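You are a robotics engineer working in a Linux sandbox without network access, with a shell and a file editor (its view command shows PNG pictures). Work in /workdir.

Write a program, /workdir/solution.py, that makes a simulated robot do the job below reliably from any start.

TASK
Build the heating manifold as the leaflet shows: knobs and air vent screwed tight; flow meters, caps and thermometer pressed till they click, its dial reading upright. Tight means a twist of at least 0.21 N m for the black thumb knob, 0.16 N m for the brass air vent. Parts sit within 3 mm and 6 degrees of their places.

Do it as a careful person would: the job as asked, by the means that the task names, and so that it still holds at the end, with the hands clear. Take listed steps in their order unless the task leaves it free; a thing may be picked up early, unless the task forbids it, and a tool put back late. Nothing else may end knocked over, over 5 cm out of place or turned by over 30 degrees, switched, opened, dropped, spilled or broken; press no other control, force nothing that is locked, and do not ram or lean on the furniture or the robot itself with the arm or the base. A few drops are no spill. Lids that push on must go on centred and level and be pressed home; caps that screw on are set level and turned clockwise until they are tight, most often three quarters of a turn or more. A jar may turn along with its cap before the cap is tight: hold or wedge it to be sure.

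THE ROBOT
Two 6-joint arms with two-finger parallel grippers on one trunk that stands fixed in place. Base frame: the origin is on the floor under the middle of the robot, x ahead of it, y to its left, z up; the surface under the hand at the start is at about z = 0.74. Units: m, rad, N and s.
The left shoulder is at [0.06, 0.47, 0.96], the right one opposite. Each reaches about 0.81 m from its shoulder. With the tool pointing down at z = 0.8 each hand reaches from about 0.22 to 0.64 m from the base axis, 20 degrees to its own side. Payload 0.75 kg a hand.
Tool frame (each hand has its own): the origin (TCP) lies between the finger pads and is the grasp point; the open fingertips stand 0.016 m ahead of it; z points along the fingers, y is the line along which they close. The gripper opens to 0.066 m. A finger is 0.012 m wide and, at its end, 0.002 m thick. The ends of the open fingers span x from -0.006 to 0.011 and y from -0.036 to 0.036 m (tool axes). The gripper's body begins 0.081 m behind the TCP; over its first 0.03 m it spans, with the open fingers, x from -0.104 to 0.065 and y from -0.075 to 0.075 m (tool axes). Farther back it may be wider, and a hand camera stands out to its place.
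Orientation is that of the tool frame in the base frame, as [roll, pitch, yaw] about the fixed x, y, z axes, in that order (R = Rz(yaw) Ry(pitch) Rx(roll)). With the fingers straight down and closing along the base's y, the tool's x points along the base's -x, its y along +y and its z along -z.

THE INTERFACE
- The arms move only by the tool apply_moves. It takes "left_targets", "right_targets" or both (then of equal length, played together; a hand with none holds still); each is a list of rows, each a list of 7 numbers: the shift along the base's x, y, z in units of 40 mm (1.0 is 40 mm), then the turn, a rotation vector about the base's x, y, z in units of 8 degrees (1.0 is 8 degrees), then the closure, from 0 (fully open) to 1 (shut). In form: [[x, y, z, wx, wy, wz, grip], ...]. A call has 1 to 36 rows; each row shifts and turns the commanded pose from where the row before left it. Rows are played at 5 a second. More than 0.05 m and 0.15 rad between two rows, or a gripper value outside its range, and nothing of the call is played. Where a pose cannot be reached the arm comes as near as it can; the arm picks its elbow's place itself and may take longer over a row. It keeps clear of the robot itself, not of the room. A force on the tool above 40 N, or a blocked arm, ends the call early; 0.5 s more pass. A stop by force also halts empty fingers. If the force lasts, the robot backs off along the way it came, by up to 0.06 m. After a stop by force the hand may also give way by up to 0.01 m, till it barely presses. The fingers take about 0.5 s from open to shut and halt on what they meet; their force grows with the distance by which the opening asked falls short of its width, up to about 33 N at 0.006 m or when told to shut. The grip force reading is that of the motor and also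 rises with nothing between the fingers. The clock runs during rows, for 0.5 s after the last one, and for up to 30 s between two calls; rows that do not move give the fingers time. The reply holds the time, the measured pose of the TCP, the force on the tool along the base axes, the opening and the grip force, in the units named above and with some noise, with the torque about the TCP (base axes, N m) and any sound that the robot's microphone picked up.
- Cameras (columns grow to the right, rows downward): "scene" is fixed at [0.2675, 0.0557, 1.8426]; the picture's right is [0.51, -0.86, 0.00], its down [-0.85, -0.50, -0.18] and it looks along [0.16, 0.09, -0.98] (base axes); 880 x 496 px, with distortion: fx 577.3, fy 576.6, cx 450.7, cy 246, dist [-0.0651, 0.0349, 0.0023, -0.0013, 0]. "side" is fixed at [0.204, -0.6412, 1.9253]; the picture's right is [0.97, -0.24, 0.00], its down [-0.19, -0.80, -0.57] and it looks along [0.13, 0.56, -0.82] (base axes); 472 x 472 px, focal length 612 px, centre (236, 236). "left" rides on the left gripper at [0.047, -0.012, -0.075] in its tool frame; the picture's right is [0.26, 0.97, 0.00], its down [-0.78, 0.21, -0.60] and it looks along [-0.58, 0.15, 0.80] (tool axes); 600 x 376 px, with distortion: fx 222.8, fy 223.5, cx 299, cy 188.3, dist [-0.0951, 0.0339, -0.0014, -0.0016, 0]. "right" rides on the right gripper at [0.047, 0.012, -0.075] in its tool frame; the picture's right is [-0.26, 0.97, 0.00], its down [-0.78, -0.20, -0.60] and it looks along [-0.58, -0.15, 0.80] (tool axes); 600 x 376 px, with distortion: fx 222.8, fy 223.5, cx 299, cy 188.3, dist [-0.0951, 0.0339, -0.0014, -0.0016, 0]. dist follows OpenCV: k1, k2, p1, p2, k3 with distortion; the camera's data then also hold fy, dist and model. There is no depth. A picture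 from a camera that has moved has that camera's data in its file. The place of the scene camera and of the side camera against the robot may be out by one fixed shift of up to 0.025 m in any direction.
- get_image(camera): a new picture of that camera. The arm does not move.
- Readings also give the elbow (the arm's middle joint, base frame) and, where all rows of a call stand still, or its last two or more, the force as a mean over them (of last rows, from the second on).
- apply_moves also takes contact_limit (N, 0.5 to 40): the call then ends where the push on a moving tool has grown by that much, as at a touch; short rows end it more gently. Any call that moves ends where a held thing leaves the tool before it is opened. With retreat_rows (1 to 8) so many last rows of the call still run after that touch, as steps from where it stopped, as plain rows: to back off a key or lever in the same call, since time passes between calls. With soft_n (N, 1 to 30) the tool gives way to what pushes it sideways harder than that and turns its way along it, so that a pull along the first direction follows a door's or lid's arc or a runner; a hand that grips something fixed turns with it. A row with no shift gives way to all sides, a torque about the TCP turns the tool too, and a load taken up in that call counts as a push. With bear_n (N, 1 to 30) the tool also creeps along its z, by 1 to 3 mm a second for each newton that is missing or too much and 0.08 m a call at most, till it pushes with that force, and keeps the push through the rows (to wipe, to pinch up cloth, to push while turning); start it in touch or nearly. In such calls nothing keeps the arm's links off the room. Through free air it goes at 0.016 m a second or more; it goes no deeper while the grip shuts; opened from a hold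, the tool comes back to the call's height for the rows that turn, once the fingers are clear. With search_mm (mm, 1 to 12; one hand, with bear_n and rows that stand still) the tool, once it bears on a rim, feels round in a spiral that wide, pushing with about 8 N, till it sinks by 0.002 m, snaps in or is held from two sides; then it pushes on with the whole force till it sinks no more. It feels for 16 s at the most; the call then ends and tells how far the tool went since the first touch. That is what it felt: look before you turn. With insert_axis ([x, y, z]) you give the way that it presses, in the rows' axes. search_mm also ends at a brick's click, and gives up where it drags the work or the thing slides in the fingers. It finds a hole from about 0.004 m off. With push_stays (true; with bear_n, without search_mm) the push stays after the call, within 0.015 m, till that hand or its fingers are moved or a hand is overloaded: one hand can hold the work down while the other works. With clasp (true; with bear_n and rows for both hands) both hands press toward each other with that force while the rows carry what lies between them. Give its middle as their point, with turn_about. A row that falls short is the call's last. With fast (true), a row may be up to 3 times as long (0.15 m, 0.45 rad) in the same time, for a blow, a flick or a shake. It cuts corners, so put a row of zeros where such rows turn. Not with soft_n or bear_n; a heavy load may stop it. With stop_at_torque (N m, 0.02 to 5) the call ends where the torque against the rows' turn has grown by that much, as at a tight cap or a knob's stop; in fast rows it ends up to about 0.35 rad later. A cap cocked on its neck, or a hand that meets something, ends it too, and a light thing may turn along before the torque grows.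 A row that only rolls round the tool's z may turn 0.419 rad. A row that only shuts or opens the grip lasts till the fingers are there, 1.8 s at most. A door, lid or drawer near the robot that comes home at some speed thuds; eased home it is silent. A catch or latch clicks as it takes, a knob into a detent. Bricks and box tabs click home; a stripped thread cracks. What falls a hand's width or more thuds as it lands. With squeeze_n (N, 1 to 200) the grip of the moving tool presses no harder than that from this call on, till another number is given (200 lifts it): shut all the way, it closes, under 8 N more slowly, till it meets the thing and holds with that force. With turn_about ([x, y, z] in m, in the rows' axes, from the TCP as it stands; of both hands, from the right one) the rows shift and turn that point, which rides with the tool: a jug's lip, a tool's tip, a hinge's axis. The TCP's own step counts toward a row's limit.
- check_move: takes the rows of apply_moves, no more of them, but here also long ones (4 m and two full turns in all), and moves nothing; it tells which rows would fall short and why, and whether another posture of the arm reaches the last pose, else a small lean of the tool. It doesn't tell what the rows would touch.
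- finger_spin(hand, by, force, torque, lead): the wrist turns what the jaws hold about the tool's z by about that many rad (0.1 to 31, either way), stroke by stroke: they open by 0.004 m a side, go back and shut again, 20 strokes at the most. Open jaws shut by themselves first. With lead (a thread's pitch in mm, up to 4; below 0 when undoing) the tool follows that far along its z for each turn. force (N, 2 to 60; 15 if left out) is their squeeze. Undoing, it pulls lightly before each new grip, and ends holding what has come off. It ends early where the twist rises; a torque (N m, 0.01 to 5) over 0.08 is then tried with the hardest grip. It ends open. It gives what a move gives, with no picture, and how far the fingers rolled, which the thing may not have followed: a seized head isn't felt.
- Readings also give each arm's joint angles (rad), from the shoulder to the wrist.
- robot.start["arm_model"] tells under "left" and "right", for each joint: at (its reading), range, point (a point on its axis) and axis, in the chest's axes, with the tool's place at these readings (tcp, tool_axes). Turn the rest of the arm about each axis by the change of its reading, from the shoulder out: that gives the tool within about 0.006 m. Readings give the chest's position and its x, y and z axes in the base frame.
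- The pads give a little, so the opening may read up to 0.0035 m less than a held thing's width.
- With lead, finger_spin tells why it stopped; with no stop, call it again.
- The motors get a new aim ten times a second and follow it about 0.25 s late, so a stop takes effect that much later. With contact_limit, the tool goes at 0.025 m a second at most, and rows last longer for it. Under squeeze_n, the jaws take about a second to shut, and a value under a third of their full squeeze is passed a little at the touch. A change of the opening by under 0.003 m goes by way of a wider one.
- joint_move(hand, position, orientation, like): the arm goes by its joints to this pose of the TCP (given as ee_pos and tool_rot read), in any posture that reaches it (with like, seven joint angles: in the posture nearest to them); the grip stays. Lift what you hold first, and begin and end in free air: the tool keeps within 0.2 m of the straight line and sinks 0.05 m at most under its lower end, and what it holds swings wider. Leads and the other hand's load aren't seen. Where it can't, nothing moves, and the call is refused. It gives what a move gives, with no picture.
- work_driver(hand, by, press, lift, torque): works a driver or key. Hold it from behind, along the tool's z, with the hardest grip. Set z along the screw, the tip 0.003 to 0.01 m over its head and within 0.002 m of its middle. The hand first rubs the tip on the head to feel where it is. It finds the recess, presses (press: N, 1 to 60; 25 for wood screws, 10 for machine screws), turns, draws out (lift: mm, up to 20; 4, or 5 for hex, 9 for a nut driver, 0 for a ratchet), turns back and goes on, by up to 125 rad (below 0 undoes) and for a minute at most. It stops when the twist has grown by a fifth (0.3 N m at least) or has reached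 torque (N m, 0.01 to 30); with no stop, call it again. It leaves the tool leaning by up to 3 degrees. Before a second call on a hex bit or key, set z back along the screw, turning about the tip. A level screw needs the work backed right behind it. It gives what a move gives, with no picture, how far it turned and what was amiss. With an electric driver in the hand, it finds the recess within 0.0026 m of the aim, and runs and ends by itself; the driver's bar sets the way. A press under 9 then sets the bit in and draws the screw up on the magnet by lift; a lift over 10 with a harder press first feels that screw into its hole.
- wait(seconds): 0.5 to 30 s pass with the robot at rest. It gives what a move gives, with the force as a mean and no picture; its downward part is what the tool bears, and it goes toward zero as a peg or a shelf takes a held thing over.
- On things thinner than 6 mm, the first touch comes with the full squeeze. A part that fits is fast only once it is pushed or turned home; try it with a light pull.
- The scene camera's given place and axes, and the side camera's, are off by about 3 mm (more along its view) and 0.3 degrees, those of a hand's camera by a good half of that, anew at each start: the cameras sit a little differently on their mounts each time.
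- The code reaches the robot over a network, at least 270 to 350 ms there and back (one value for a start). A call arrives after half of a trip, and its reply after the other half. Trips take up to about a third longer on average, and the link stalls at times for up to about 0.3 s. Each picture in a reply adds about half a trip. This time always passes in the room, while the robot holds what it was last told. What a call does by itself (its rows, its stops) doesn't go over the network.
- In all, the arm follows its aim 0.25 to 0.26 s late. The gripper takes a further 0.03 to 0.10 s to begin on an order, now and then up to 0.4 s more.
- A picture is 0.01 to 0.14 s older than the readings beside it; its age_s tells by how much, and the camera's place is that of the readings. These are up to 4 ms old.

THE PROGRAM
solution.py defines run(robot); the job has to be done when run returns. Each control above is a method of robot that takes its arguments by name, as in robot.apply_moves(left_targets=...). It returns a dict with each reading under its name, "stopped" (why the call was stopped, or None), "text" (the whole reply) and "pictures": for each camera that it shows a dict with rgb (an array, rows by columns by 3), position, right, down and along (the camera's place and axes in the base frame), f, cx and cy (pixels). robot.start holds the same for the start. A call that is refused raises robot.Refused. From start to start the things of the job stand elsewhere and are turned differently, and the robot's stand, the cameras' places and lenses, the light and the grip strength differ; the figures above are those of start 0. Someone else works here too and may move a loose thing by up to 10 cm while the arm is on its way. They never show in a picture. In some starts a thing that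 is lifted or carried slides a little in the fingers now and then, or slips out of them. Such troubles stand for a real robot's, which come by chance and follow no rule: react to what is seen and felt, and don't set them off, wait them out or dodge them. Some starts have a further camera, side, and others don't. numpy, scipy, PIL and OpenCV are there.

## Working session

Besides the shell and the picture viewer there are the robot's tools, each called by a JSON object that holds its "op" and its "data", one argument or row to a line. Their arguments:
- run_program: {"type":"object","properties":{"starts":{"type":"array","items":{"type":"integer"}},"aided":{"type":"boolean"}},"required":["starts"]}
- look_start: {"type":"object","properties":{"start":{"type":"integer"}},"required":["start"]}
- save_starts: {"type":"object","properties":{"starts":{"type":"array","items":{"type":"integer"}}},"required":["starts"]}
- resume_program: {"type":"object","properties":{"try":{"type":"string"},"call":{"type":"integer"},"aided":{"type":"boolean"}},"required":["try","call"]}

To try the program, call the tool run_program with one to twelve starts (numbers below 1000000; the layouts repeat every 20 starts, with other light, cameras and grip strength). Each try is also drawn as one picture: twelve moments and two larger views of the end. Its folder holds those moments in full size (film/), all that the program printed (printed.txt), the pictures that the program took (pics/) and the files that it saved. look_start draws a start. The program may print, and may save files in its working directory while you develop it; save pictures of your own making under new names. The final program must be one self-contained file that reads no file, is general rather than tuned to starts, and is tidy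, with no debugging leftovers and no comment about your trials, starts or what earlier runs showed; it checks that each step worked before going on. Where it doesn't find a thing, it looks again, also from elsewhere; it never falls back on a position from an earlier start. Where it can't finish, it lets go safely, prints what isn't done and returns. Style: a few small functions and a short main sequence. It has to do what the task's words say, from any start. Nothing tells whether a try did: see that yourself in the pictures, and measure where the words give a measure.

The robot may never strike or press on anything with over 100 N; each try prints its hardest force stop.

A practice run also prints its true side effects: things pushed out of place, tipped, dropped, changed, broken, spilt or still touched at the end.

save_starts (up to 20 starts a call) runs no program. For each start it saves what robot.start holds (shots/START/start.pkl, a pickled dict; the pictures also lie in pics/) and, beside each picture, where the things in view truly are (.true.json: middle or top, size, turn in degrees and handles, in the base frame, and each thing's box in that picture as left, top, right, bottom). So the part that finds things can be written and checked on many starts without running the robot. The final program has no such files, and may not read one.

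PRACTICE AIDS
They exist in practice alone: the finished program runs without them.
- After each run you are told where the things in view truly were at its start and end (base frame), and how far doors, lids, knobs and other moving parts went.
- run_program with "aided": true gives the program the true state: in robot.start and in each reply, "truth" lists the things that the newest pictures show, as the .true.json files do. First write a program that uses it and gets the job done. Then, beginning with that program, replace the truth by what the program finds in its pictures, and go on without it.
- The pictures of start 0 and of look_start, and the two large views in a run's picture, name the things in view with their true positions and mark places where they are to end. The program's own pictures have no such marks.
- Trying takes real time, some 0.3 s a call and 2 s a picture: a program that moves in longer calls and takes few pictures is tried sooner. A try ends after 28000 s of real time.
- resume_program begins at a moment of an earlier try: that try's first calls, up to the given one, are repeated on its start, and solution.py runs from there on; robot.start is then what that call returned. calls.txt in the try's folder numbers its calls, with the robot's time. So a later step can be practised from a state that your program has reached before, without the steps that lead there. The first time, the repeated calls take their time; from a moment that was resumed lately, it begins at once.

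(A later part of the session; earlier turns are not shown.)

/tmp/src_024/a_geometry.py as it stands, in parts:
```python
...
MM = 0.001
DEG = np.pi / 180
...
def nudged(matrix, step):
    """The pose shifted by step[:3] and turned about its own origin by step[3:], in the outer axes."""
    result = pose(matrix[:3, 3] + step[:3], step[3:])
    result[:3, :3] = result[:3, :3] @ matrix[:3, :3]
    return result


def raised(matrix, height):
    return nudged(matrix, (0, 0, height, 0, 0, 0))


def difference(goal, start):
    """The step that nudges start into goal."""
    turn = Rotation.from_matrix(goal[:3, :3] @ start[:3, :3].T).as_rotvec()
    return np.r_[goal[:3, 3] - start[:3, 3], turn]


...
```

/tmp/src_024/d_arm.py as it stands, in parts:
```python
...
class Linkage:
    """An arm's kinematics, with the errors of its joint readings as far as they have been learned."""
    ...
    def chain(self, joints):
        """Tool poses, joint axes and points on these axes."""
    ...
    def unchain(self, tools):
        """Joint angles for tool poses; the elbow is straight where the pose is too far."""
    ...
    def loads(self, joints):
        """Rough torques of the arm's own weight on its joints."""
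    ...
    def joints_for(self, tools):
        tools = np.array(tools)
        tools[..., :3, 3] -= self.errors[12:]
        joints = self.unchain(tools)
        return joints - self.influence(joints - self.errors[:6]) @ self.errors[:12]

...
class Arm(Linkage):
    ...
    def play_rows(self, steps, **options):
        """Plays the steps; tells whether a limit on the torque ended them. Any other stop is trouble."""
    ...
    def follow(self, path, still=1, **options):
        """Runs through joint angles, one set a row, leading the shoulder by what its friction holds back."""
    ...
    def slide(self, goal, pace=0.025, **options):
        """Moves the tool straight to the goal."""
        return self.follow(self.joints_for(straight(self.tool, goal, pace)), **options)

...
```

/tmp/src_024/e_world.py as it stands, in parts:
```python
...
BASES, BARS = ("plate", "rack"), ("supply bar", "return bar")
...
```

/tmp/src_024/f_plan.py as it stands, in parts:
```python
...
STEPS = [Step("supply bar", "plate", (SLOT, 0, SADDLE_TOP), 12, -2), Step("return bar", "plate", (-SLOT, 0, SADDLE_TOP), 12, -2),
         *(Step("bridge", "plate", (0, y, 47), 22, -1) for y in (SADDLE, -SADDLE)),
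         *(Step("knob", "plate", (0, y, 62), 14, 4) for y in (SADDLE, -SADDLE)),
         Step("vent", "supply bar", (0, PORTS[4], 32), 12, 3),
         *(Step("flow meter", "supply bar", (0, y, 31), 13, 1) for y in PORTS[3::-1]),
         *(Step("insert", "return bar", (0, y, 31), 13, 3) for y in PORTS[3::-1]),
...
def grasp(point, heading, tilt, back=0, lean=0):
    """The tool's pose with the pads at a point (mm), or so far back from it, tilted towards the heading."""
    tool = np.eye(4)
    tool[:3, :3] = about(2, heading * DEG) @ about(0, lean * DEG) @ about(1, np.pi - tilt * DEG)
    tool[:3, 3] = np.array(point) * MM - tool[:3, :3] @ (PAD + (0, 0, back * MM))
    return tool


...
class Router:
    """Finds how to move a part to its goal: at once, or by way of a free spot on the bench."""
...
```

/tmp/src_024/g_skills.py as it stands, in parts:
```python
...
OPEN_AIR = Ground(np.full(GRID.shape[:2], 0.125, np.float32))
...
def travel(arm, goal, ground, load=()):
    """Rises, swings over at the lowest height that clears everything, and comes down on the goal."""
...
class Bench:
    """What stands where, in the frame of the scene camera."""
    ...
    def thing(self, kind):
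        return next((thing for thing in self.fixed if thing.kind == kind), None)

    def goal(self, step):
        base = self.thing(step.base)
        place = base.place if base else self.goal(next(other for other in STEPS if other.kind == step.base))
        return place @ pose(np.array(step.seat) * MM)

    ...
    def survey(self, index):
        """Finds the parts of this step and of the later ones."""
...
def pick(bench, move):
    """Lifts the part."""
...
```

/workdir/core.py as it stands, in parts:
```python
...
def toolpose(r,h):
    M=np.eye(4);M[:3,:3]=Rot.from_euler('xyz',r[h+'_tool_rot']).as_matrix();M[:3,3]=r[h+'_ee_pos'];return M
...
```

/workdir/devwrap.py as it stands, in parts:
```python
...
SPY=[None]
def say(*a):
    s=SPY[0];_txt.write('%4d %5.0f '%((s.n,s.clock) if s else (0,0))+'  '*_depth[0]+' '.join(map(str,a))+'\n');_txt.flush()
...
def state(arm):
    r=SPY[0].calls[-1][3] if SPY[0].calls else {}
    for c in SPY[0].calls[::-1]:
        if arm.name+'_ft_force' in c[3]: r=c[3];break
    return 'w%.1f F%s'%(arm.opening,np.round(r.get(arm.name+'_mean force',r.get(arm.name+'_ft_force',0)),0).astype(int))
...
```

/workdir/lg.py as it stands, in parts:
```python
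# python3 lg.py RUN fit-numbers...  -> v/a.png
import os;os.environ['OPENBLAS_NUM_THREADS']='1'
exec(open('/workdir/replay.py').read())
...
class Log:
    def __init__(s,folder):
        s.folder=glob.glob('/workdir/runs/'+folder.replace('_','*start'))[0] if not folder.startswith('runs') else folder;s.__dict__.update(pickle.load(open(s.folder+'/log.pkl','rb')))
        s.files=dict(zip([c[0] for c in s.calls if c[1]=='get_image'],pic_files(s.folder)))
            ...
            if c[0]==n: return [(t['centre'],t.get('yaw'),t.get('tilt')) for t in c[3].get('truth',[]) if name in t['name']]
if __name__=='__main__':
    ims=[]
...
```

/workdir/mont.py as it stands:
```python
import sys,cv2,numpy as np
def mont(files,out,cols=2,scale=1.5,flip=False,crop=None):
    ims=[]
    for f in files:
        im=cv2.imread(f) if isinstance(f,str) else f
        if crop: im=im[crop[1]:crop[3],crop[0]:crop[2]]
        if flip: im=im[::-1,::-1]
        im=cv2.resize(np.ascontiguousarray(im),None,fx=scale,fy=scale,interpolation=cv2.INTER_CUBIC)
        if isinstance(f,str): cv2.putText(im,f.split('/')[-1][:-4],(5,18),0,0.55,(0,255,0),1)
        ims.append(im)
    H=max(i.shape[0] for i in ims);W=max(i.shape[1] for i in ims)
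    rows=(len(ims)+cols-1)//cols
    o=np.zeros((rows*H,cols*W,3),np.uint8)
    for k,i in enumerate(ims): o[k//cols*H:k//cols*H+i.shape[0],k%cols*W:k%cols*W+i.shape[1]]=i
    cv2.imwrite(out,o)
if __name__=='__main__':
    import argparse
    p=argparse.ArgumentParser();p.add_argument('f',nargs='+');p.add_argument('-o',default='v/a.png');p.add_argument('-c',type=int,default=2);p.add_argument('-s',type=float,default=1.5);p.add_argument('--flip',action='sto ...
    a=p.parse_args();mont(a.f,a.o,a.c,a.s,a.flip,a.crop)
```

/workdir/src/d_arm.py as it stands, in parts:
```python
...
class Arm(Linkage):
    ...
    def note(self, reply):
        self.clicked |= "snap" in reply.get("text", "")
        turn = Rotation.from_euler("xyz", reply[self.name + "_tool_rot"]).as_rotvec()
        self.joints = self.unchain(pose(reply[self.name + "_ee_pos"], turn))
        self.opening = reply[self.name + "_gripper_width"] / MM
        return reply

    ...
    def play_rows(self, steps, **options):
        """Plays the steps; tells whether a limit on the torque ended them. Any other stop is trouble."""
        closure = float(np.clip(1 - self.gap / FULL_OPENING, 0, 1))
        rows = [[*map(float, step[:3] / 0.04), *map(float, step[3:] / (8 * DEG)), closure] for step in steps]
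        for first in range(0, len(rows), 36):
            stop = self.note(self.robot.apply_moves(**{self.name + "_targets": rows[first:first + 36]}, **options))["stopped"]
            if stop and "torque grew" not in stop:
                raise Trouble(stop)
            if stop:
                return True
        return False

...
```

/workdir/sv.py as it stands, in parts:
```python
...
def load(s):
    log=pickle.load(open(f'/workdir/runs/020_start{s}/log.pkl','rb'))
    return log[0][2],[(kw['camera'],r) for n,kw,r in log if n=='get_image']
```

```bash
cd /workdir && cat > fr.py <<'E'
import os;os.environ['OPENBLAS_NUM_THREADS']='1'
exec(open('core.py').read())
np.set_printoptions(precision=2,suppress=True,linewidth=200)
def data(folder):
    L=pickle.load(open(folder+'/log.pkl','rb'));out=[];prev={}
    links={h:Linkage(L['start'],h) for h in('left','right')}
    for n,name,kw,rep in L['calls']:
        if name!='apply_moves': continue
        for h,k in links.items():
            T=toolpose(rep,h);q=k.unchain(T)
            if h+'_targets' in kw:
                tool,axes,pts=k.chain(q);F=np.array(rep[h+'_ft_force']);M=np.array(rep[h+'_moment'])
                tau=(np.cross(axes,tool[:3,3]-pts)@F+axes@M)
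                w=rep[h+'_gripper_width']*1000;g=kw[h+'_targets'][-1][6]
                out.append(dict(n=n,h=h,q=q,dq=q-prev.get(h,q),F=F,tau=tau,load=k.loads(q),w=w,g=g,r=np.hypot(*(tool[:2,3]-k.shoulder[:2])),stop=rep['stopped']))
            prev[h]=q
    return out
def scatter(series,x0,x1,y0,y1,w=600,h=400,title=''):
    im=np.full((h,w,3),255,np.uint8);C=[(255,0,0),(0,0,255),(0,160,0),(200,0,200),(0,140,200),(90,90,90)]
    P=lambda x,y:(int((x-x0)/(x1-x0)*w),int(h-(y-y0)/(y1-y0)*h))
    for v in range(int(y0),int(y1)+1,max(1,int((y1-y0)/12))): cv2.line(im,P(x0,v),P(x1,v),(220,220,220));cv2.putText(im,str(v),P(x0,v),0,.35,(0,0,0))
    for v in np.linspace(x0,x1,7): cv2.line(im,P(v,y0),P(v,y1),(220,220,220));cv2.putText(im,'%.2g'%v,P(v,y0+.02*(y1-y0)),0,.35,(0,0,0))
    for k,(x,y) in enumerate(series):
        for a,b in zip(x,y): cv2.circle(im,P(a,b),2,C[k%6],-1)
    cv2.putText(im,title,(25,18),0,0.5,(0,0,0));return im
if __name__=='__main__':
    from mont import mont
    ims=[]
    for r in ('140','141','142','149'):
        D=data('runs/024_start'+r)
        for j in (1,2):
            S=[]
            for h in('left','right'):
                d=[x for x in D if x['h']==h and not(x['g']==1 and 20<x['w']<22.5)];S.append(([abs(x['load'][j]) for x in d],[x['tau'][j] for x in d]))
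            d=[x for x in D if (x['g']==1 and 20<x['w']<22.5)];S.append(([abs(x['load'][j]) for x in d],[x['tau'][j] for x in d]))
            ims.append(scatter(S,0,12 if j==1 else 6,-12 if j==1 else -6,12 if j==1 else 6,title=f'{r} joint {j}'))
    mont(ims,'v/a.png',4,.8)
E
python3 fr.py
```

```text
(no output)
```

View /workdir/v/a.png

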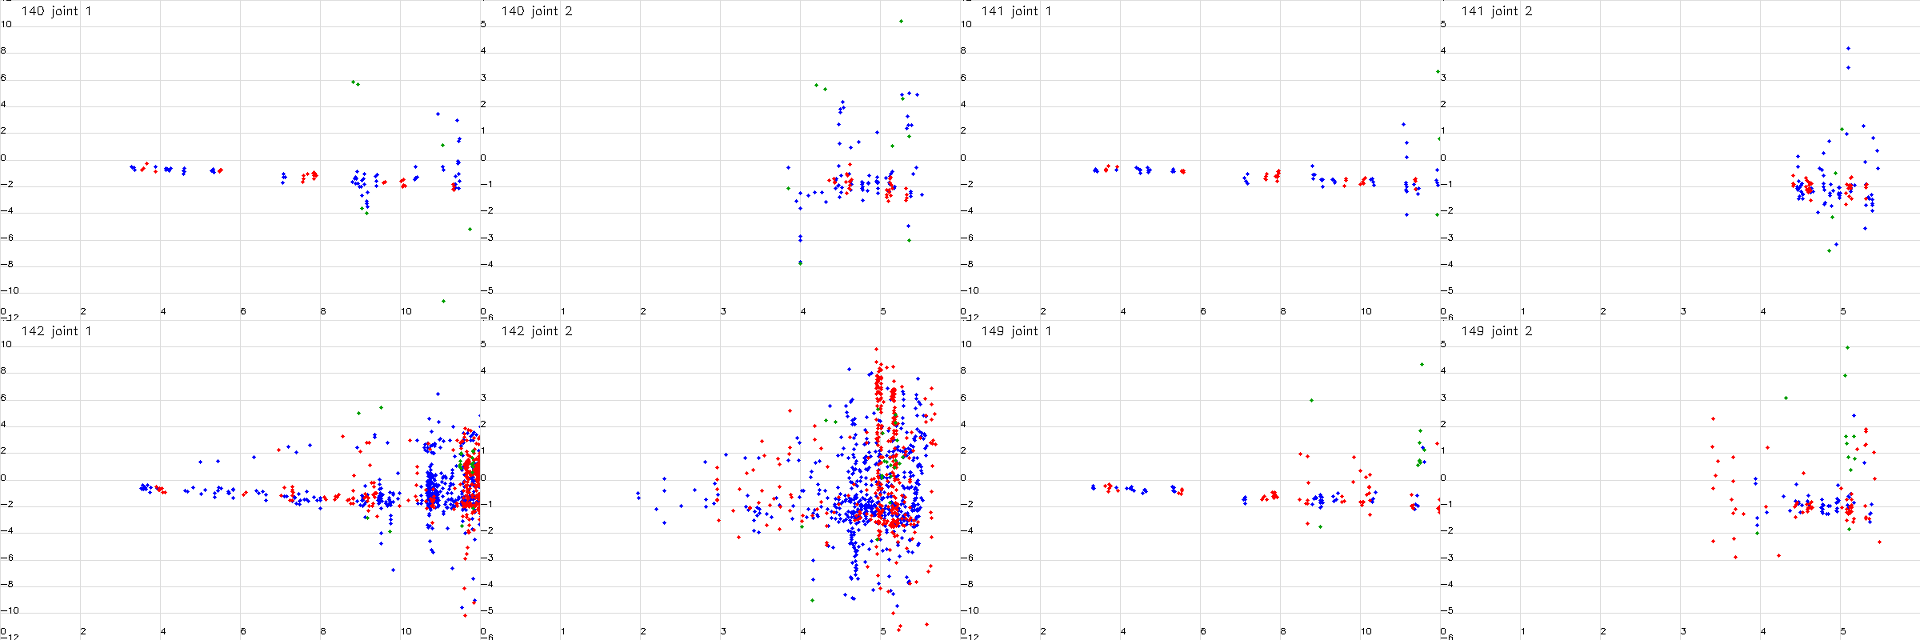

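```bash
cd /workdir && cat > /tmp/a.py <<'E'
exec(open('fr.py').read().split("if __name__")[0])
from mont import mont
# command history -> commanded joints -> tracking error e=cmd-q
def data2(folder):
    L=pickle.load(open(folder+'/log.pkl','rb'));out=[]
    links={h:Linkage(L['start'],h) for h in('left','right')};cmd={h:toolpose(L['start'],h) for h in links};ok={h:False for h in links}
    for n,name,kw,rep in L['calls']:
        if name!='apply_moves': continue
        for h,k in links.items():
            if h+'_targets' not in kw: continue
            T=toolpose(rep,h);q=k.unchain(T)
            for r in kw[h+'_targets']: cmd[h]=nudged(cmd[h],np.r_[np.array(r[:3])*.04,np.array(r[3:6])*8*DEG])
            if rep['stopped']: cmd[h]=T;continue
            if 'out of reach' in rep['text']: cmd[h]=T;continue
            tool,axes,pts=k.chain(q);F=np.array(rep[h+'_ft_force']);M=np.array(rep[h+'_moment'])
            w=rep[h+'_gripper_width']*1000;g=kw[h+'_targets'][-1][6]
            out.append(dict(n=n,h=h,q=q,e=k.unchain(cmd[h])-q,F=F,M=M,tcp=np.cross(axes,tool[:3,3]-pts)@F,wr=np.cross(axes,pts[3]-pts)@F,bar=g==1 and 20<w<22.5,g=g,J=np.cross(axes,tool[:3,3]-pts),axes=axes))
    return out
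D=[x for x in data2('runs/024_start142') if x['n']<140 ]+[x for x in data2('runs/024_start149') if x['n']<102]+[x for x in data2('runs/024_start141') if x['n']<72]
D=[x for x in D if x['g']<1 or x['bar']]
ims=[]
for key in('tcp','wr'):
    for j in(0,1,2):
        ims.append(scatter([([x['e'][j]*1000 for x in D if x['h']==h and x['bar']==b],[x[key][j] for x in D if x['h']==h and x['bar']==b]) for h,b in(('left',0),('right',0),('left',1),('right',1))],-60,60,-14,14,title=f'{key} {j}'))
mont(ims,'v/a.png',3,1)
pickle.dump(D,open('/tmp/D.pkl','wb'))
E
python3 - < /tmp/a.py
```

```text
(no output)
```

View /workdir/v/a.png

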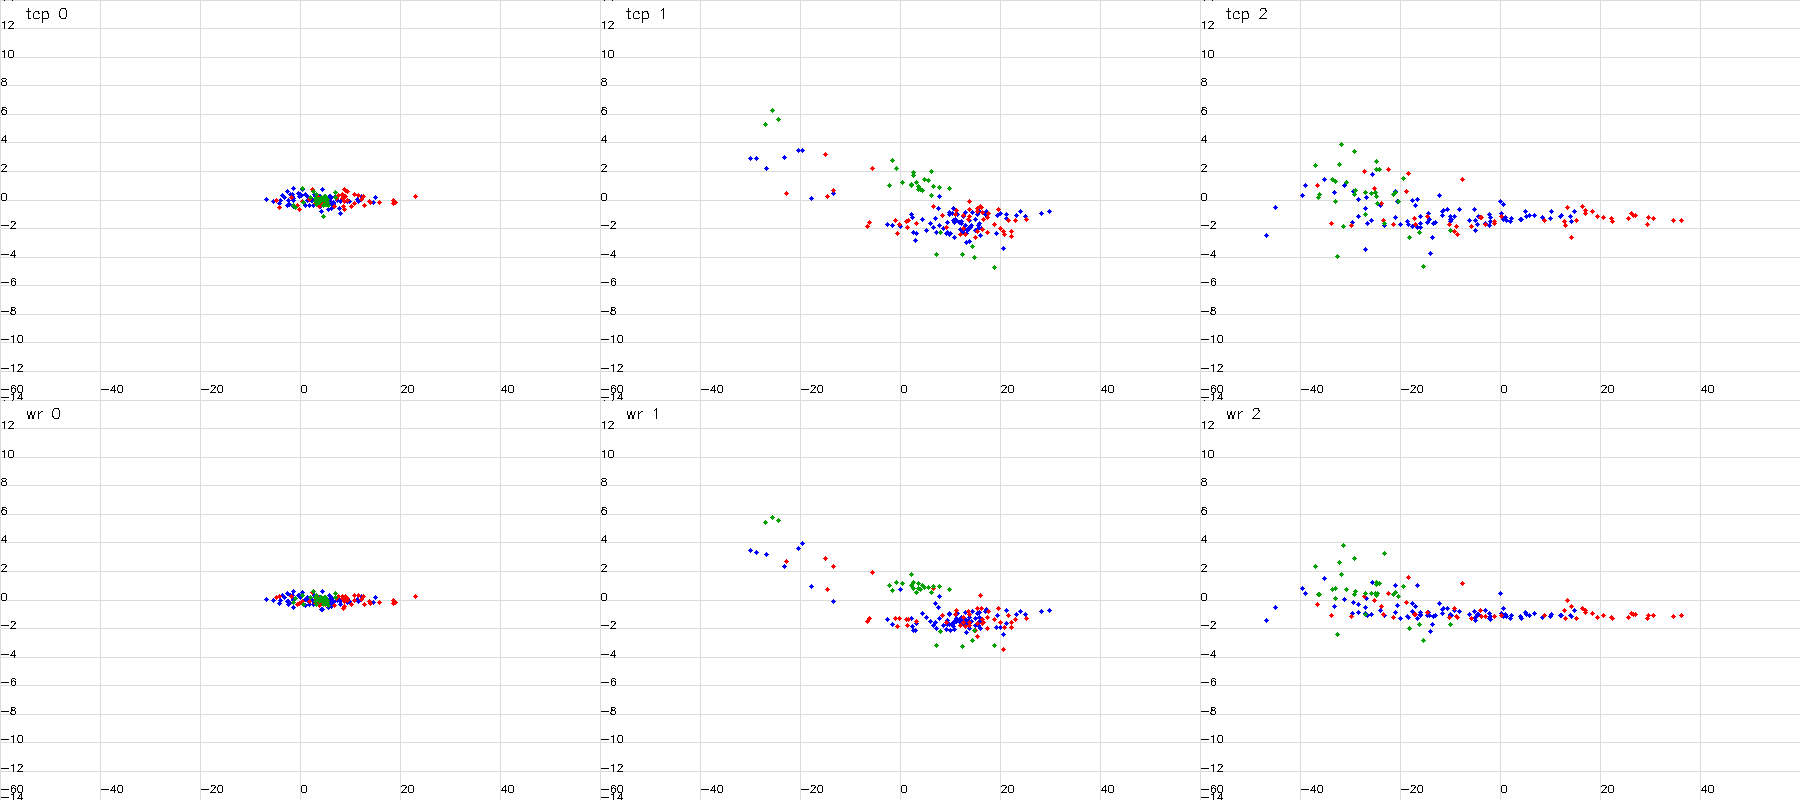

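```bash
cd /workdir && cat > /tmp/a.py <<'E'
exec(open('fr.py').read().split("if __name__")[0])
for run in ('140','141','149','142'):
    L=pickle.load(open(f'runs/024_start{run}/log.pkl','rb'));links={h:Linkage(L['start'],h) for h in('left','right')};prev={}
    print('==',run)
    for n,name,kw,rep in L['calls']:
        if name!='apply_moves' or n>130: continue
        for h,k in links.items():
            q=k.unchain(toolpose(rep,h))
            if h+'_targets' in kw:
                rows=np.array(kw[h+'_targets']);w=rep[h+'_gripper_width']*1000
                if rows[-1,6]==1 and 20<w<22.5:
                    tool,axes,pts=k.chain(q);F=np.array(rep[h+'_ft_force']);tau=np.cross(axes,pts[3]-pts)@F
                    print(n,h[0],len(rows),'q',q[1:3],'dq',((q-prev[h])[1:3]*1000).round(),'tau',tau[1:3].round(1),'|F| %.0f'%np.linalg.norm(F),'load %.1f r %.2f'%(abs(k.loads(q)[1]),np.hypot(*(tool[:2,3]-k.shoulder[:2]))),'STOP' if rep['stopped'] else '',rep.get(h+'_mean force',''))
            prev[h]=q
E
python3 - < /tmp/a.py
```

```text
== 140
70 l 1 q [0.55 1.79] dq [-0. -2.] tau [-2.7 -2.6] |F| 9 load 9.2 r 0.48  [1.59, -2.68, 5.68]
71 l 7 q [0.46 1.78] dq [-90.  -8.] tau [5.6 2.7] |F| 13 load 8.9 r 0.47  [1.38, -1.32, -12.76]
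73 l 23 q [0.98 0.7 ] dq [  523. -1084.] tau [1.  0.5] |F| 2 load 12.4 r 0.63  
74 l 4 q [0.98 0.79] dq [-0. 88.] tau [2.  1.4] |F| 5 load 12.3 r 0.62 STOP [30.37, -23.47, -11.52]
75 l 17 q [0.97 0.75] dq [ -9. -35.] tau [2.  2.3] |F| 16 load 12.3 r 0.61 STOP 
== 141
69 l 1 q [0.98 0.9 ] dq [ 1. -1.] tau [-3.2 -2.4] |F| 10 load 11.9 r 0.56  [2.39, -3.74, 4.35]
70 l 7 q [0.98 0.85] dq [ -4. -57.] tau [12.6  3.8] |F| 33 load 12.0 r 0.55  [15.49, -21.67, -20.89]
72 l 36 q [0.97 0.8 ] dq [ -3. -47.] tau [3.  0.8] |F| 9 load 12.0 r 0.55 STOP 
73 l 36 q [1.05 0.28] dq [  72. -516.] tau [1.4 0.7] |F| 3 load 12.3 r 0.58  
== 149
90 l 1 q [0.53 1.83] dq [-1. -1.] tau [-3.3 -1.7] |F| 8 load 9.0 r 0.48  [-0.19, 0.43, 6.49]
91 l 7 q [0.43 1.82] dq [-100.  -13.] tau [5.8 2.9] |F| 14 load 8.8 r 0.47  [1.41, -1.38, -12.77]
93 l 18 q [0.78 1.09] dq [ 350. -729.] tau [1.  0.5] |F| 2 load 11.5 r 0.59  
94 l 4 q [0.78 1.11] dq [ 2. 26.] tau [1.1 0.4] |F| 3 load 11.5 r 0.59  [0.78, -0.55, -2.08]
96 l 4 q [0.79 1.12] dq [14.  4.] tau [1.1 0.6] |F| 2 load 11.5 r 0.59  [-0.09, 0.23, -1.89]
98 l 2 q [0.79 1.13] dq [ 2. 11.] tau [0.9 0.8] |F| 3 load 11.5 r 0.59  
99 l 2 q [0.8  1.13] dq [4. 3.] tau [0.6 0.7] |F| 4 load 11.5 r 0.59  
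100 l 2 q [0.8  1.13] dq [ 5. -2.] tau [0.7 1.8] |F| 11 load 11.5 r 0.59  
101 l 4 q [0.8  1.09] dq [ -0. -42.] tau [13.8  3.2] |F| 37 load 11.5 r 0.59  [23.22, -16.58, -22.07]
102 l 2 q [0.8 1.1] dq [-1. 13.] tau [1.1 2.4] |F| 14 load 11.5 r 0.58 STOP 
104 l 18 q [0.8 1. ] dq [ -1. -95.] tau [1.8 1.2] |F| 4 load 11.6 r 0.58 STOP 
== 142
77 l 1 q [0.63 1.67] dq [-1.  2.] tau [-2.2 -2.8] |F| 10 load 9.8 r 0.51  [2.19, -5.42, 5.45]
78 l 7 q [0.53 1.67] dq [-95.  -1.] tau [5.6 2.3] |F| 13 load 9.5 r 0.51  [1.7, -4.12, -12.64]
80 l 17 q [0.83 1.02] dq [ 295. -651.] tau [0.8 0.4] |F| 2 load 11.8 r 0.62  
81 l 4 q [0.83 1.04] dq [ 6. 22.] tau [0.9 0.4] |F| 2 load 11.8 r 0.62  [0.27, -0.75, -1.82]
83 l 4 q [0.84 1.05] dq [11.  5.] tau [0.9 0.7] |F| 3 load 11.8 r 0.62  [-1.57, 1.06, -1.52]
85 l 2 q [0.85 1.05] dq [10.  1.] tau [0.8 1.1] |F| 6 load 11.8 r 0.62  
86 l 2 q [0.85 1.05] dq [1. 1.] tau [1.  0.5] |F| 2 load 11.8 r 0.62  
87 l 2 q [0.86 1.05] dq [ 3. -1.] tau [1.2 1.2] |F| 5 load 11.8 r 0.62  
88 l 3 q [0.86 1.05] dq [-0.  4.] tau [0.8 0.3] |F| 2 load 11.8 r 0.62  [0.72, -0.74, -1.63]
89 l 5 q [0.87 1.07] dq [13. 19.] tau [0.6 0.1] |F| 2 load 11.8 r 0.62  [0.77, -0.41, -1.09]
90 l 4 q [0.88 1.07] dq [ 7. -0.] tau [-2.2 -1. ] |F| 4 load 11.8 r 0.62  [-1.41, 1.53, 2.3]
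100 l 1 q [0.55 1.75] dq [ 0. -0.] tau [-2.8 -1.7] |F| 7 load 9.2 r 0.46  [0.27, -0.75, 5.72]
101 l 7 q [0.46 1.75] dq [-91.  -8.] tau [5.4 2.6] |F| 12 load 9.0 r 0.45  [0.63, -2.02, -12.83]
103 l 18 q [0.79 1.03] dq [ 332. -714.] tau [0.7 0.4] |F| 1 load 11.5 r 0.57  
104 l 5 q [0.79 1.06] dq [ 7. 28.] tau [0.8 0.4] |F| 1 load 11.5 r 0.57  [0.09, -1.09, -1.38]
106 l 4 q [0.81 1.07] dq [12.  8.] tau [0.9 0.5] |F| 2 load 11.5 r 0.57  [0.48, -0.3, -1.39]
108 l 2 q [0.82 1.07] dq [10.  2.] tau [1.2 0.9] |F| 4 load 11.5 r 0.57  
109 l 2 q [0.82 1.08] dq [1. 5.] tau [1.8 0.4] |F| 5 load 11.5 r 0.57  
110 l 3 q [0.82 1.07] dq [ 1. -1.] tau [1.  0.3] |F| 3 load 11.5 r 0.57  [0.91, -0.56, -1.4]
111 l 5 q [0.83 1.09] dq [13. 17.] tau [0.5 1.2] |F| 7 load 11.5 r 0.57  [-3.63, 3.79, -2.0]
112 l 4 q [0.84 1.09] dq [8. 0.] tau [-3.2 -2. ] |F| 7 load 11.5 r 0.57  [-1.4, 1.56, 4.11]
```

```bash
cd /workdir && cat mk.sh && cat > exp.py <<'E'
def ramp_up(arm,tag):
    q0=arm.joints.copy();last=arm.chain(q0)[0];first=last;out=[]
    for k in range(1,14):
        aim=arm.chain(q0-np.eye(6)[1]*0.005*k)[0]
        try: arm.play_rows([difference(aim,last),np.zeros(6)])
        except Trouble: out.append('STOP');arm.slack=0;say(tag,out);print(tag,'STOP',out[-3:]);return False
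        last=aim;r=SPY[0].calls[-1][3];F=np.array(r[arm.name+'_ft_force']);tool,axes,pts=arm.chain(arm.joints);tau=np.cross(axes,pts[3]-pts)@F
        out.append((k*5,round((q0[1]-arm.joints[1])*1000),round(tau[1],1),round(np.linalg.norm(F))))
        if q0[1]-arm.joints[1]>0.012 or np.linalg.norm(F)>36: break
    back=arm.chain(arm.joints+np.eye(6)[1]*arm.slack)[0]
    arm.play_rows([difference(arm.chain(q0)[0],last)/2]*2+[np.zeros(6)])
    say(tag,out);print(tag,' '.join('%d:%d/%.1f/%d'%o for o in out[-4:]))
    return True
def series(arm,tilt,rs,tag):
    h=-np.radians(55)*(1 if arm.name=='left' else -1)
    for r in rs:
        p=np.r_[arm.shoulder[:2]+r*np.array([np.cos(h),np.sin(h)]),0.90]
        try:
            arm.slide(grasp(p/MM+(0,0,20),h/DEG,tilt));arm.slide(grasp(p/MM,h/DEG,tilt),still=3)
            arm.follow([arm.joints+np.eye(6)[1]*0.012],still=3)
        except Trouble as e: print('stop on way');break
        pl=arm.payload;arm.payload=0;ld=abs(arm.loads(arm.joints)[1]);arm.payload=pl
        ramp_up(arm,'%s r%.2f L%.1f e%.2f'%(tag,r,ld,arm.joints[2]))
def MAIN(robot):
    bench=Bench(robot);bench.survey(0)
    moves=[Router(bench,t,bench.goal(STEPS[BARS.index(t.kind)])).move() for t in bench.loose if t.kind in BARS]
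    move=min(moves,key=lambda m:abs(m.arm.loads(m.arm.joints_for(m.thing.place@m.grip))[1]) if m.arm else 99);arm=move.arm
    travel(arm,grasp((350,-arm.side*150,900),0,10),OPEN_AIR)
    series(arm,10,(0.44,0.52,0.58),'empty')
    pick(bench,move)
    arm.slide(raised(arm.tool,0.06))
    series(arm,10,(0.42,0.46,0.50,0.53,0.56,0.59),'bar')
E
sh mk.sh exp
```

```text
#!/bin/sh
# mk.sh final | dev | exp
cd /workdir
case "$1" in
 final) cat src/[a-h]_*.py > solution.py;;
 dev) cat src/[a-h]_*.py devwrap.py > solution.py;;
 exp) cat src/[a-h]_*.py devwrap.py exp.py > solution.py;;
esac
python3 -c "import ast;ast.parse(open('solution.py').read())"
```

{"op": "run_program", "data": {
  "starts": [140,142]
}}

```text
start 140: the program ran to its end; ended at 311 s after 165 calls; force stops 1, the hardest at 40 N; side effects: mf supply is still touched; mf supply does not stay where it was left; picture: runs/025_start140/film.png
truly, at the start (base frame, m): red-banded supply bar middle [0.374, 0.113, 0.762], turned -92.0 degrees; blue-banded return bar middle [0.29, 0.049, 0.762], turned -86.0 degrees; clamp bridge middle [0.331, -0.21, 0.747], turned 17.0 degrees; clamp bridge middle [0.5, -0.119, 0.747], turned 98.0 degrees; brass valve insert middle [0.367, 0.492, 0.754], turned -83.0 degrees; brass valve insert middle [0.518, 0.265, 0.754], turned -8.0 degrees; brass valve insert middle [0.428, 0.056, 0.754], turned -10.0 degrees; brass valve insert middle [0.468, 0.516, 0.754], turned -95.0 degrees; black thumb knob middle [0.644, -0.203, 0.749], turned 107.0 degrees; black thumb knob middle [0.64, -0.092, 0.749], turned -36.0 degrees; flow meter middle [0.255, 0.349, 0.769], turned 24.0 degrees; blue valve cap middle [0.515, -0.217, 0.757], turned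 -168.0 degrees; flow meter middle [0.271, 0.276, 0.769], turned 14.0 degrees; blue valve cap middle [0.639, 0.044, 0.757], turned -170.0 degrees; flow meter middle [0.286, 0.43, 0.769], turned -91.0 degrees; blue valve cap middle [0.41, -0.175, 0.757], turned -148.0 degrees
truly, at the end (base frame, m): red-banded supply bar middle [0.381, -0.019, 0.863], turned -116.0 degrees; blue-banded return bar middle [0.29, 0.049, 0.762], turned -86.0 degrees; clamp bridge middle [0.331, -0.21, 0.747], turned 17.0 degrees; clamp bridge middle [0.5, -0.119, 0.747], turned 98.0 degrees; brass valve insert middle [0.367, 0.492, 0.754], turned -83.0 degrees; brass valve insert middle [0.518, 0.265, 0.754], turned -8.0 degrees; brass valve insert middle [0.428, 0.056, 0.754], turned -10.0 degrees; brass valve insert middle [0.468, 0.516, 0.754], turned -95.0 degrees; black thumb knob middle [0.644, -0.203, 0.749], turned 107.0 degrees; black thumb knob middle [0.64, -0.092, 0.749], turned -36.0 degrees; flow meter middle [0.255, 0.349, 0.769], turned 24.0 degrees; blue valve cap middle [0.515, -0.217, 0.757], turned -168.0 degrees; flow meter middle [0.271, 0.276, 0.769], turned 14.0 degrees; blue valve cap middle [0.639, 0.044, 0.757], turned -170.0 degrees; flow meter middle [0.286, 0.43, 0.769], turned -91.0 degrees; blue valve cap middle [0.41, -0.175, 0.757], turned -148.0 degrees
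empty r0.44 L8.4 e1.73 30:7/2.4/11 35:7/2.5/7 40:10/2.2/8 45:13/2.7/6
empty r0.52 L10.3 e1.32 25:0/2.6/13 30:4/2.8/11 35:6/2.9/9 40:17/2.7/15
empty r0.58 L11.6 e0.90 35:6/3.1/14 40:7/3.8/7 45:7/3.3/7 50:17/3.0/6
bar r0.42 L7.9 e1.82 35:1/4.4/12 40:3/5.0/12 45:10/4.7/12 50:13/4.9/12
bar r0.46 L8.9 e1.63 35:0/4.3/10 40:2/5.2/15 45:3/5.5/12 50:12/4.9/12
bar r0.50 L9.8 e1.43 50:3/6.6/13 55:11/6.1/14 60:12/6.1/13 65:24/5.8/16
bar r0.53 L10.5 e1.26 40:0/5.6/13 45:0/5.9/17 50:2/6.6/13 55:13/5.7/18
bar r0.56 L11.2 e1.05 45:-2/6.8/22 50:8/6.3/21 55:9/6.6/13 60:16/6.8/22
stop on way
calls 165 clock 311 real 243 cpu 24 rss 221

start 142: the program ran to its end; ended at 344 s after 181 calls; force stops 0; side effects: mf return is still touched; picture: runs/025_start142/film.png
truly, at the start (base frame, m): red-banded supply bar middle [0.322, 0.026, 0.762], turned -91.0 degrees; blue-banded return bar middle [0.242, 0.049, 0.762], turned -94.0 degrees; clamp bridge middle [0.249, -0.18, 0.747], turned 10.0 degrees; clamp bridge middle [0.605, -0.311, 0.747], turned -111.0 degrees; brass valve insert middle [0.253, 0.228, 0.754], turned -71.0 degrees; brass valve insert middle [0.208, 0.268, 0.754], turned 51.0 degrees; brass valve insert middle [0.391, -0.019, 0.754], turned -132.0 degrees; brass valve insert middle [0.605, 0.33, 0.754], turned -6.0 degrees; black thumb knob middle [0.422, -0.164, 0.749], turned -26.0 degrees; black thumb knob middle [0.588, -0.142, 0.749], turned 99.0 degrees; flow meter middle [0.437, 0.391, 0.769], turned -171.0 degrees; blue valve cap middle [0.611, 0.008, 0.757], turned 142.0 degrees; flow meter middle [0.351, 0.194, 0.769], turned -91.0 degrees; blue valve cap middle [0.48, -0.261, 0.757], turned -117.0 degrees; flow meter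 middle [0.408, 0.217, 0.769], turned -159.0 degrees; blue valve cap middle [0.632, 0.159, 0.757], turned 14.0 degrees
truly, at the end (base frame, m): red-banded supply bar middle [0.322, 0.026, 0.762], turned -91.0 degrees; blue-banded return bar middle [0.406, -0.008, 0.873], turned -85.0 degrees; clamp bridge middle [0.249, -0.18, 0.747], turned 10.0 degrees; clamp bridge middle [0.605, -0.311, 0.747], turned -111.0 degrees; brass valve insert middle [0.253, 0.228, 0.754], turned -71.0 degrees; brass valve insert middle [0.208, 0.268, 0.754], turned 51.0 degrees; brass valve insert middle [0.391, -0.019, 0.754], turned -132.0 degrees; brass valve insert middle [0.605, 0.33, 0.754], turned -6.0 degrees; black thumb knob middle [0.422, -0.164, 0.749], turned -26.0 degrees; black thumb knob middle [0.588, -0.142, 0.749], turned 99.0 degrees; flow meter middle [0.437, 0.391, 0.769], turned -171.0 degrees; blue valve cap middle [0.611, 0.008, 0.757], turned 142.0 degrees; flow meter middle [0.351, 0.194, 0.769], turned -91.0 degrees; blue valve cap middle [0.48, -0.261, 0.757], turned -117.0 degrees; flow meter middle [0.408, 0.217, 0.769], turned -159.0 degrees; blue valve cap middle [0.632, 0.159, 0.757], turned 14.0 degrees
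empty r0.44 L8.5 e1.72 35:8/2.5/7 40:9/2.2/6 45:12/2.6/6 50:23/2.2/9
empty r0.52 L10.3 e1.30 30:0/2.4/8 35:4/2.6/9 40:7/3.2/7 45:18/2.8/15
empty r0.58 L11.7 e0.87 50:5/3.3/19 55:5/3.5/10 60:10/4.0/11 65:19/3.3/15
bar r0.42 L8.0 e1.81 30:1/4.6/11 35:2/4.7/11 40:8/5.1/13 45:12/5.5/13
bar r0.46 L8.9 e1.62 30:1/4.8/13 35:3/5.9/13 40:7/5.7/13 45:14/5.4/13
bar r0.50 L9.9 e1.41 35:1/5.6/15 40:1/6.4/14 45:12/6.0/17 50:13/5.6/13
bar r0.53 L10.6 e1.23 35:1/6.2/19 40:3/6.8/16 45:10/6.2/17 50:12/6.4/15
bar r0.56 L11.3 e1.03 50:2/5.8/14 55:2/6.9/15 60:9/6.3/20 65:10/6.9/12
bar r0.59 L12.0 e0.76 50:2/6.8/23 55:2/7.7/15 60:2/8.2/32 65:3/9.0/18
calls 181 clock 343 real 266 cpu 26 rss 226
```

```bash
cd /workdir; grep -n -B12 -A3 "joint 5" runs/024_start149/log.txt | cut -c1-200 | head -40; grep -c . runs/024_start142/log.txt; grep -n "TROUBLE\|!!\|do_step\|survey" runs/024_start142/log.txt | cut -c1-170 | head -70
```

```text
109-  69   199     travel R (297.1 -137.3 796.2|-37.7 -12.7 y20.8) ->  [-0.7 2.2 -9.1|1.2 -2.2 0.2]
110-  70   199     fit#39 knob 0.43/1.00 [0.5 0.1 0.1|0.3 -0.7 -0.4]
111-  70   199     fit#40 knob 0.35/0.95 [-4.0 -2.2 -1.0|-2.7 3.2 0.3]
112-  71   201     settle R (296.8 -137.3 773.0|-38.3 -13.2 y21.2) -> True [-0.7 -0.3 1.1|0.4 -0.3 0.6]
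113-  72   203     lower R (294.0 -138.0 740.0|0.0 0.0 y150.0) 4 -> 4.577 [0.8 0.7 4.6|0.4 0.2 -0.0]w28.6 F[1 0 3]
114-  73   205     lower R (294.0 -138.0 740.0|0.0 0.0 y150.0) 1 -> 0.9275 [-1.3 -0.2 0.9|-0.0 0.5 0.2]w28.6 F[-5 -5  4]
115-  74   206     lower R (294.0 -138.0 740.0|0.0 0.0 y150.0) -2 -> 0.8359 [-1.2 -0.1 0.8|-0.2 0.6 0.1]w28.6 F[-7 -8 12]
116-  77   211     let_go R 53 -> 
117-  78   211     fit#41 knob 0.67/1.00 [0.0 -1.6 1.2|-0.0 0.0 -0.0]
118-  78   211   next_move 0 -> Move(0.3 supply bar(364.4 107.1 740.0|0.0 0.0 y-0.8) L tilt18 w21 own)
119-  78   211   pick Move(0.3 supply bar(364.4 107.1 740.0|0.0 0.0 y-0.8) L tilt18 w21 own)
120-  78   211     approach L supply bar(364.4 107.1 740.0|0.0 0.0 y-0.8) (0.4 -0.7 48.7|8.9 -15.5 y120.0) 45
121:  79   214           !! apply_moves None | right hand out of reach, approached as far as the arm can: row 10 (row 10: joint 5 at its end (1 is at the shoulder); short by 0.006 m and 0.0 rad)
122-  80   216       travel R (9.3 -226.6 1008.0|-0.0 0.0 y-79.0) ->  [-291.1 -94.7 1.9|-22.6 -39.9 -95.4]
123-  81   222       travel L (364.9 106.4 843.7|8.6 -15.7 y119.2) ->  [4.1 -2.6 8.0|-0.3 -0.6 0.4]
124-  82   222       fit#42 supply bar 0.57/0.55 [0.9 0.2 0.2|-0.6 -0.4 -0.3]
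1297
1:   0     0 survey 0
73:  37   111 do_step 0
134:  93   225 do_step 1
172: 115   263 do_step 2
200: 137   325     TROUBLE in approach : the bridge is not where it was
203: 138   333 survey 2
241: 173   432 do_step 2
289: 211   511 do_step 3
324: 244   580 do_step 4
473: 417  1014         !! apply_moves stopped in row 11 (left hand): the torque grew by the amount asked; the commanded pose is now the measured one | stopped in row 11 (
479: 425  1029         !! apply_moves stopped in row 8 (left hand): the torque grew by the amount asked; the commanded pose is now the measured one | stopped in row 8 (le
485: 433  1042         !! apply_moves stopped in row 3 (left hand): the torque grew by the amount asked; the commanded pose is now the measured one | stopped in row 3 (le
491: 439  1049         !! apply_moves stopped in row 3 (left hand): the torque grew by the amount asked; the commanded pose is now the measured one | stopped in row 3 (le
500: 443  1054 do_step 5
616: 589  1446         !! apply_moves stopped in row 3 (right hand): the torque grew by the amount asked; the commanded pose is now the measured one | stopped in row 3 (r
622: 595  1453         !! apply_moves stopped in row 3 (right hand): the torque grew by the amount asked; the commanded pose is now the measured one | stopped in row 3 (r
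631: 599  1458 do_step 6
803: 778  1864         !! apply_moves stopped in row 2 (right hand): the torque grew by the amount asked; the commanded pose is now the measured one | stopped in row 2 (r
809: 784  1872         !! apply_moves stopped in row 3 (right hand): the torque grew by the amount asked; the commanded pose is now the measured one | stopped in row 3 (r
818: 788  1876 do_step 7
849: 815  1932         !! apply_moves None | heard: snap
855: 819  1937 do_step 8
884: 846  1984           !! apply_moves None | heard: snap
891: 850  1990 do_step 9
921: 871  2029         !! apply_moves None | heard: snap
927: 875  2035 do_step 10
957: 899  2078         !! apply_moves None | heard: snap
963: 903  2084 do_step 11
997: 935  2137 do_step 12
1031: 957  2178 do_step 13
1065: 984  2228 do_step 14
1099:1008  2269 do_step 15
1130:1038  2330         !! apply_moves None | heard: snap
1136:1042  2334 do_step 16
1166:1070  2390         !! apply_moves None | heard: snap
1172:1074  2395 do_step 17
1203:1098  2447         !! apply_moves None | heard: snap
1209:1102  2452 do_step 18
1240:1132  2518         !! apply_moves None | heard: snap
1246:1136  2523 do_step 19
1290:1171  2594         !! apply_moves None | heard: snap
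```

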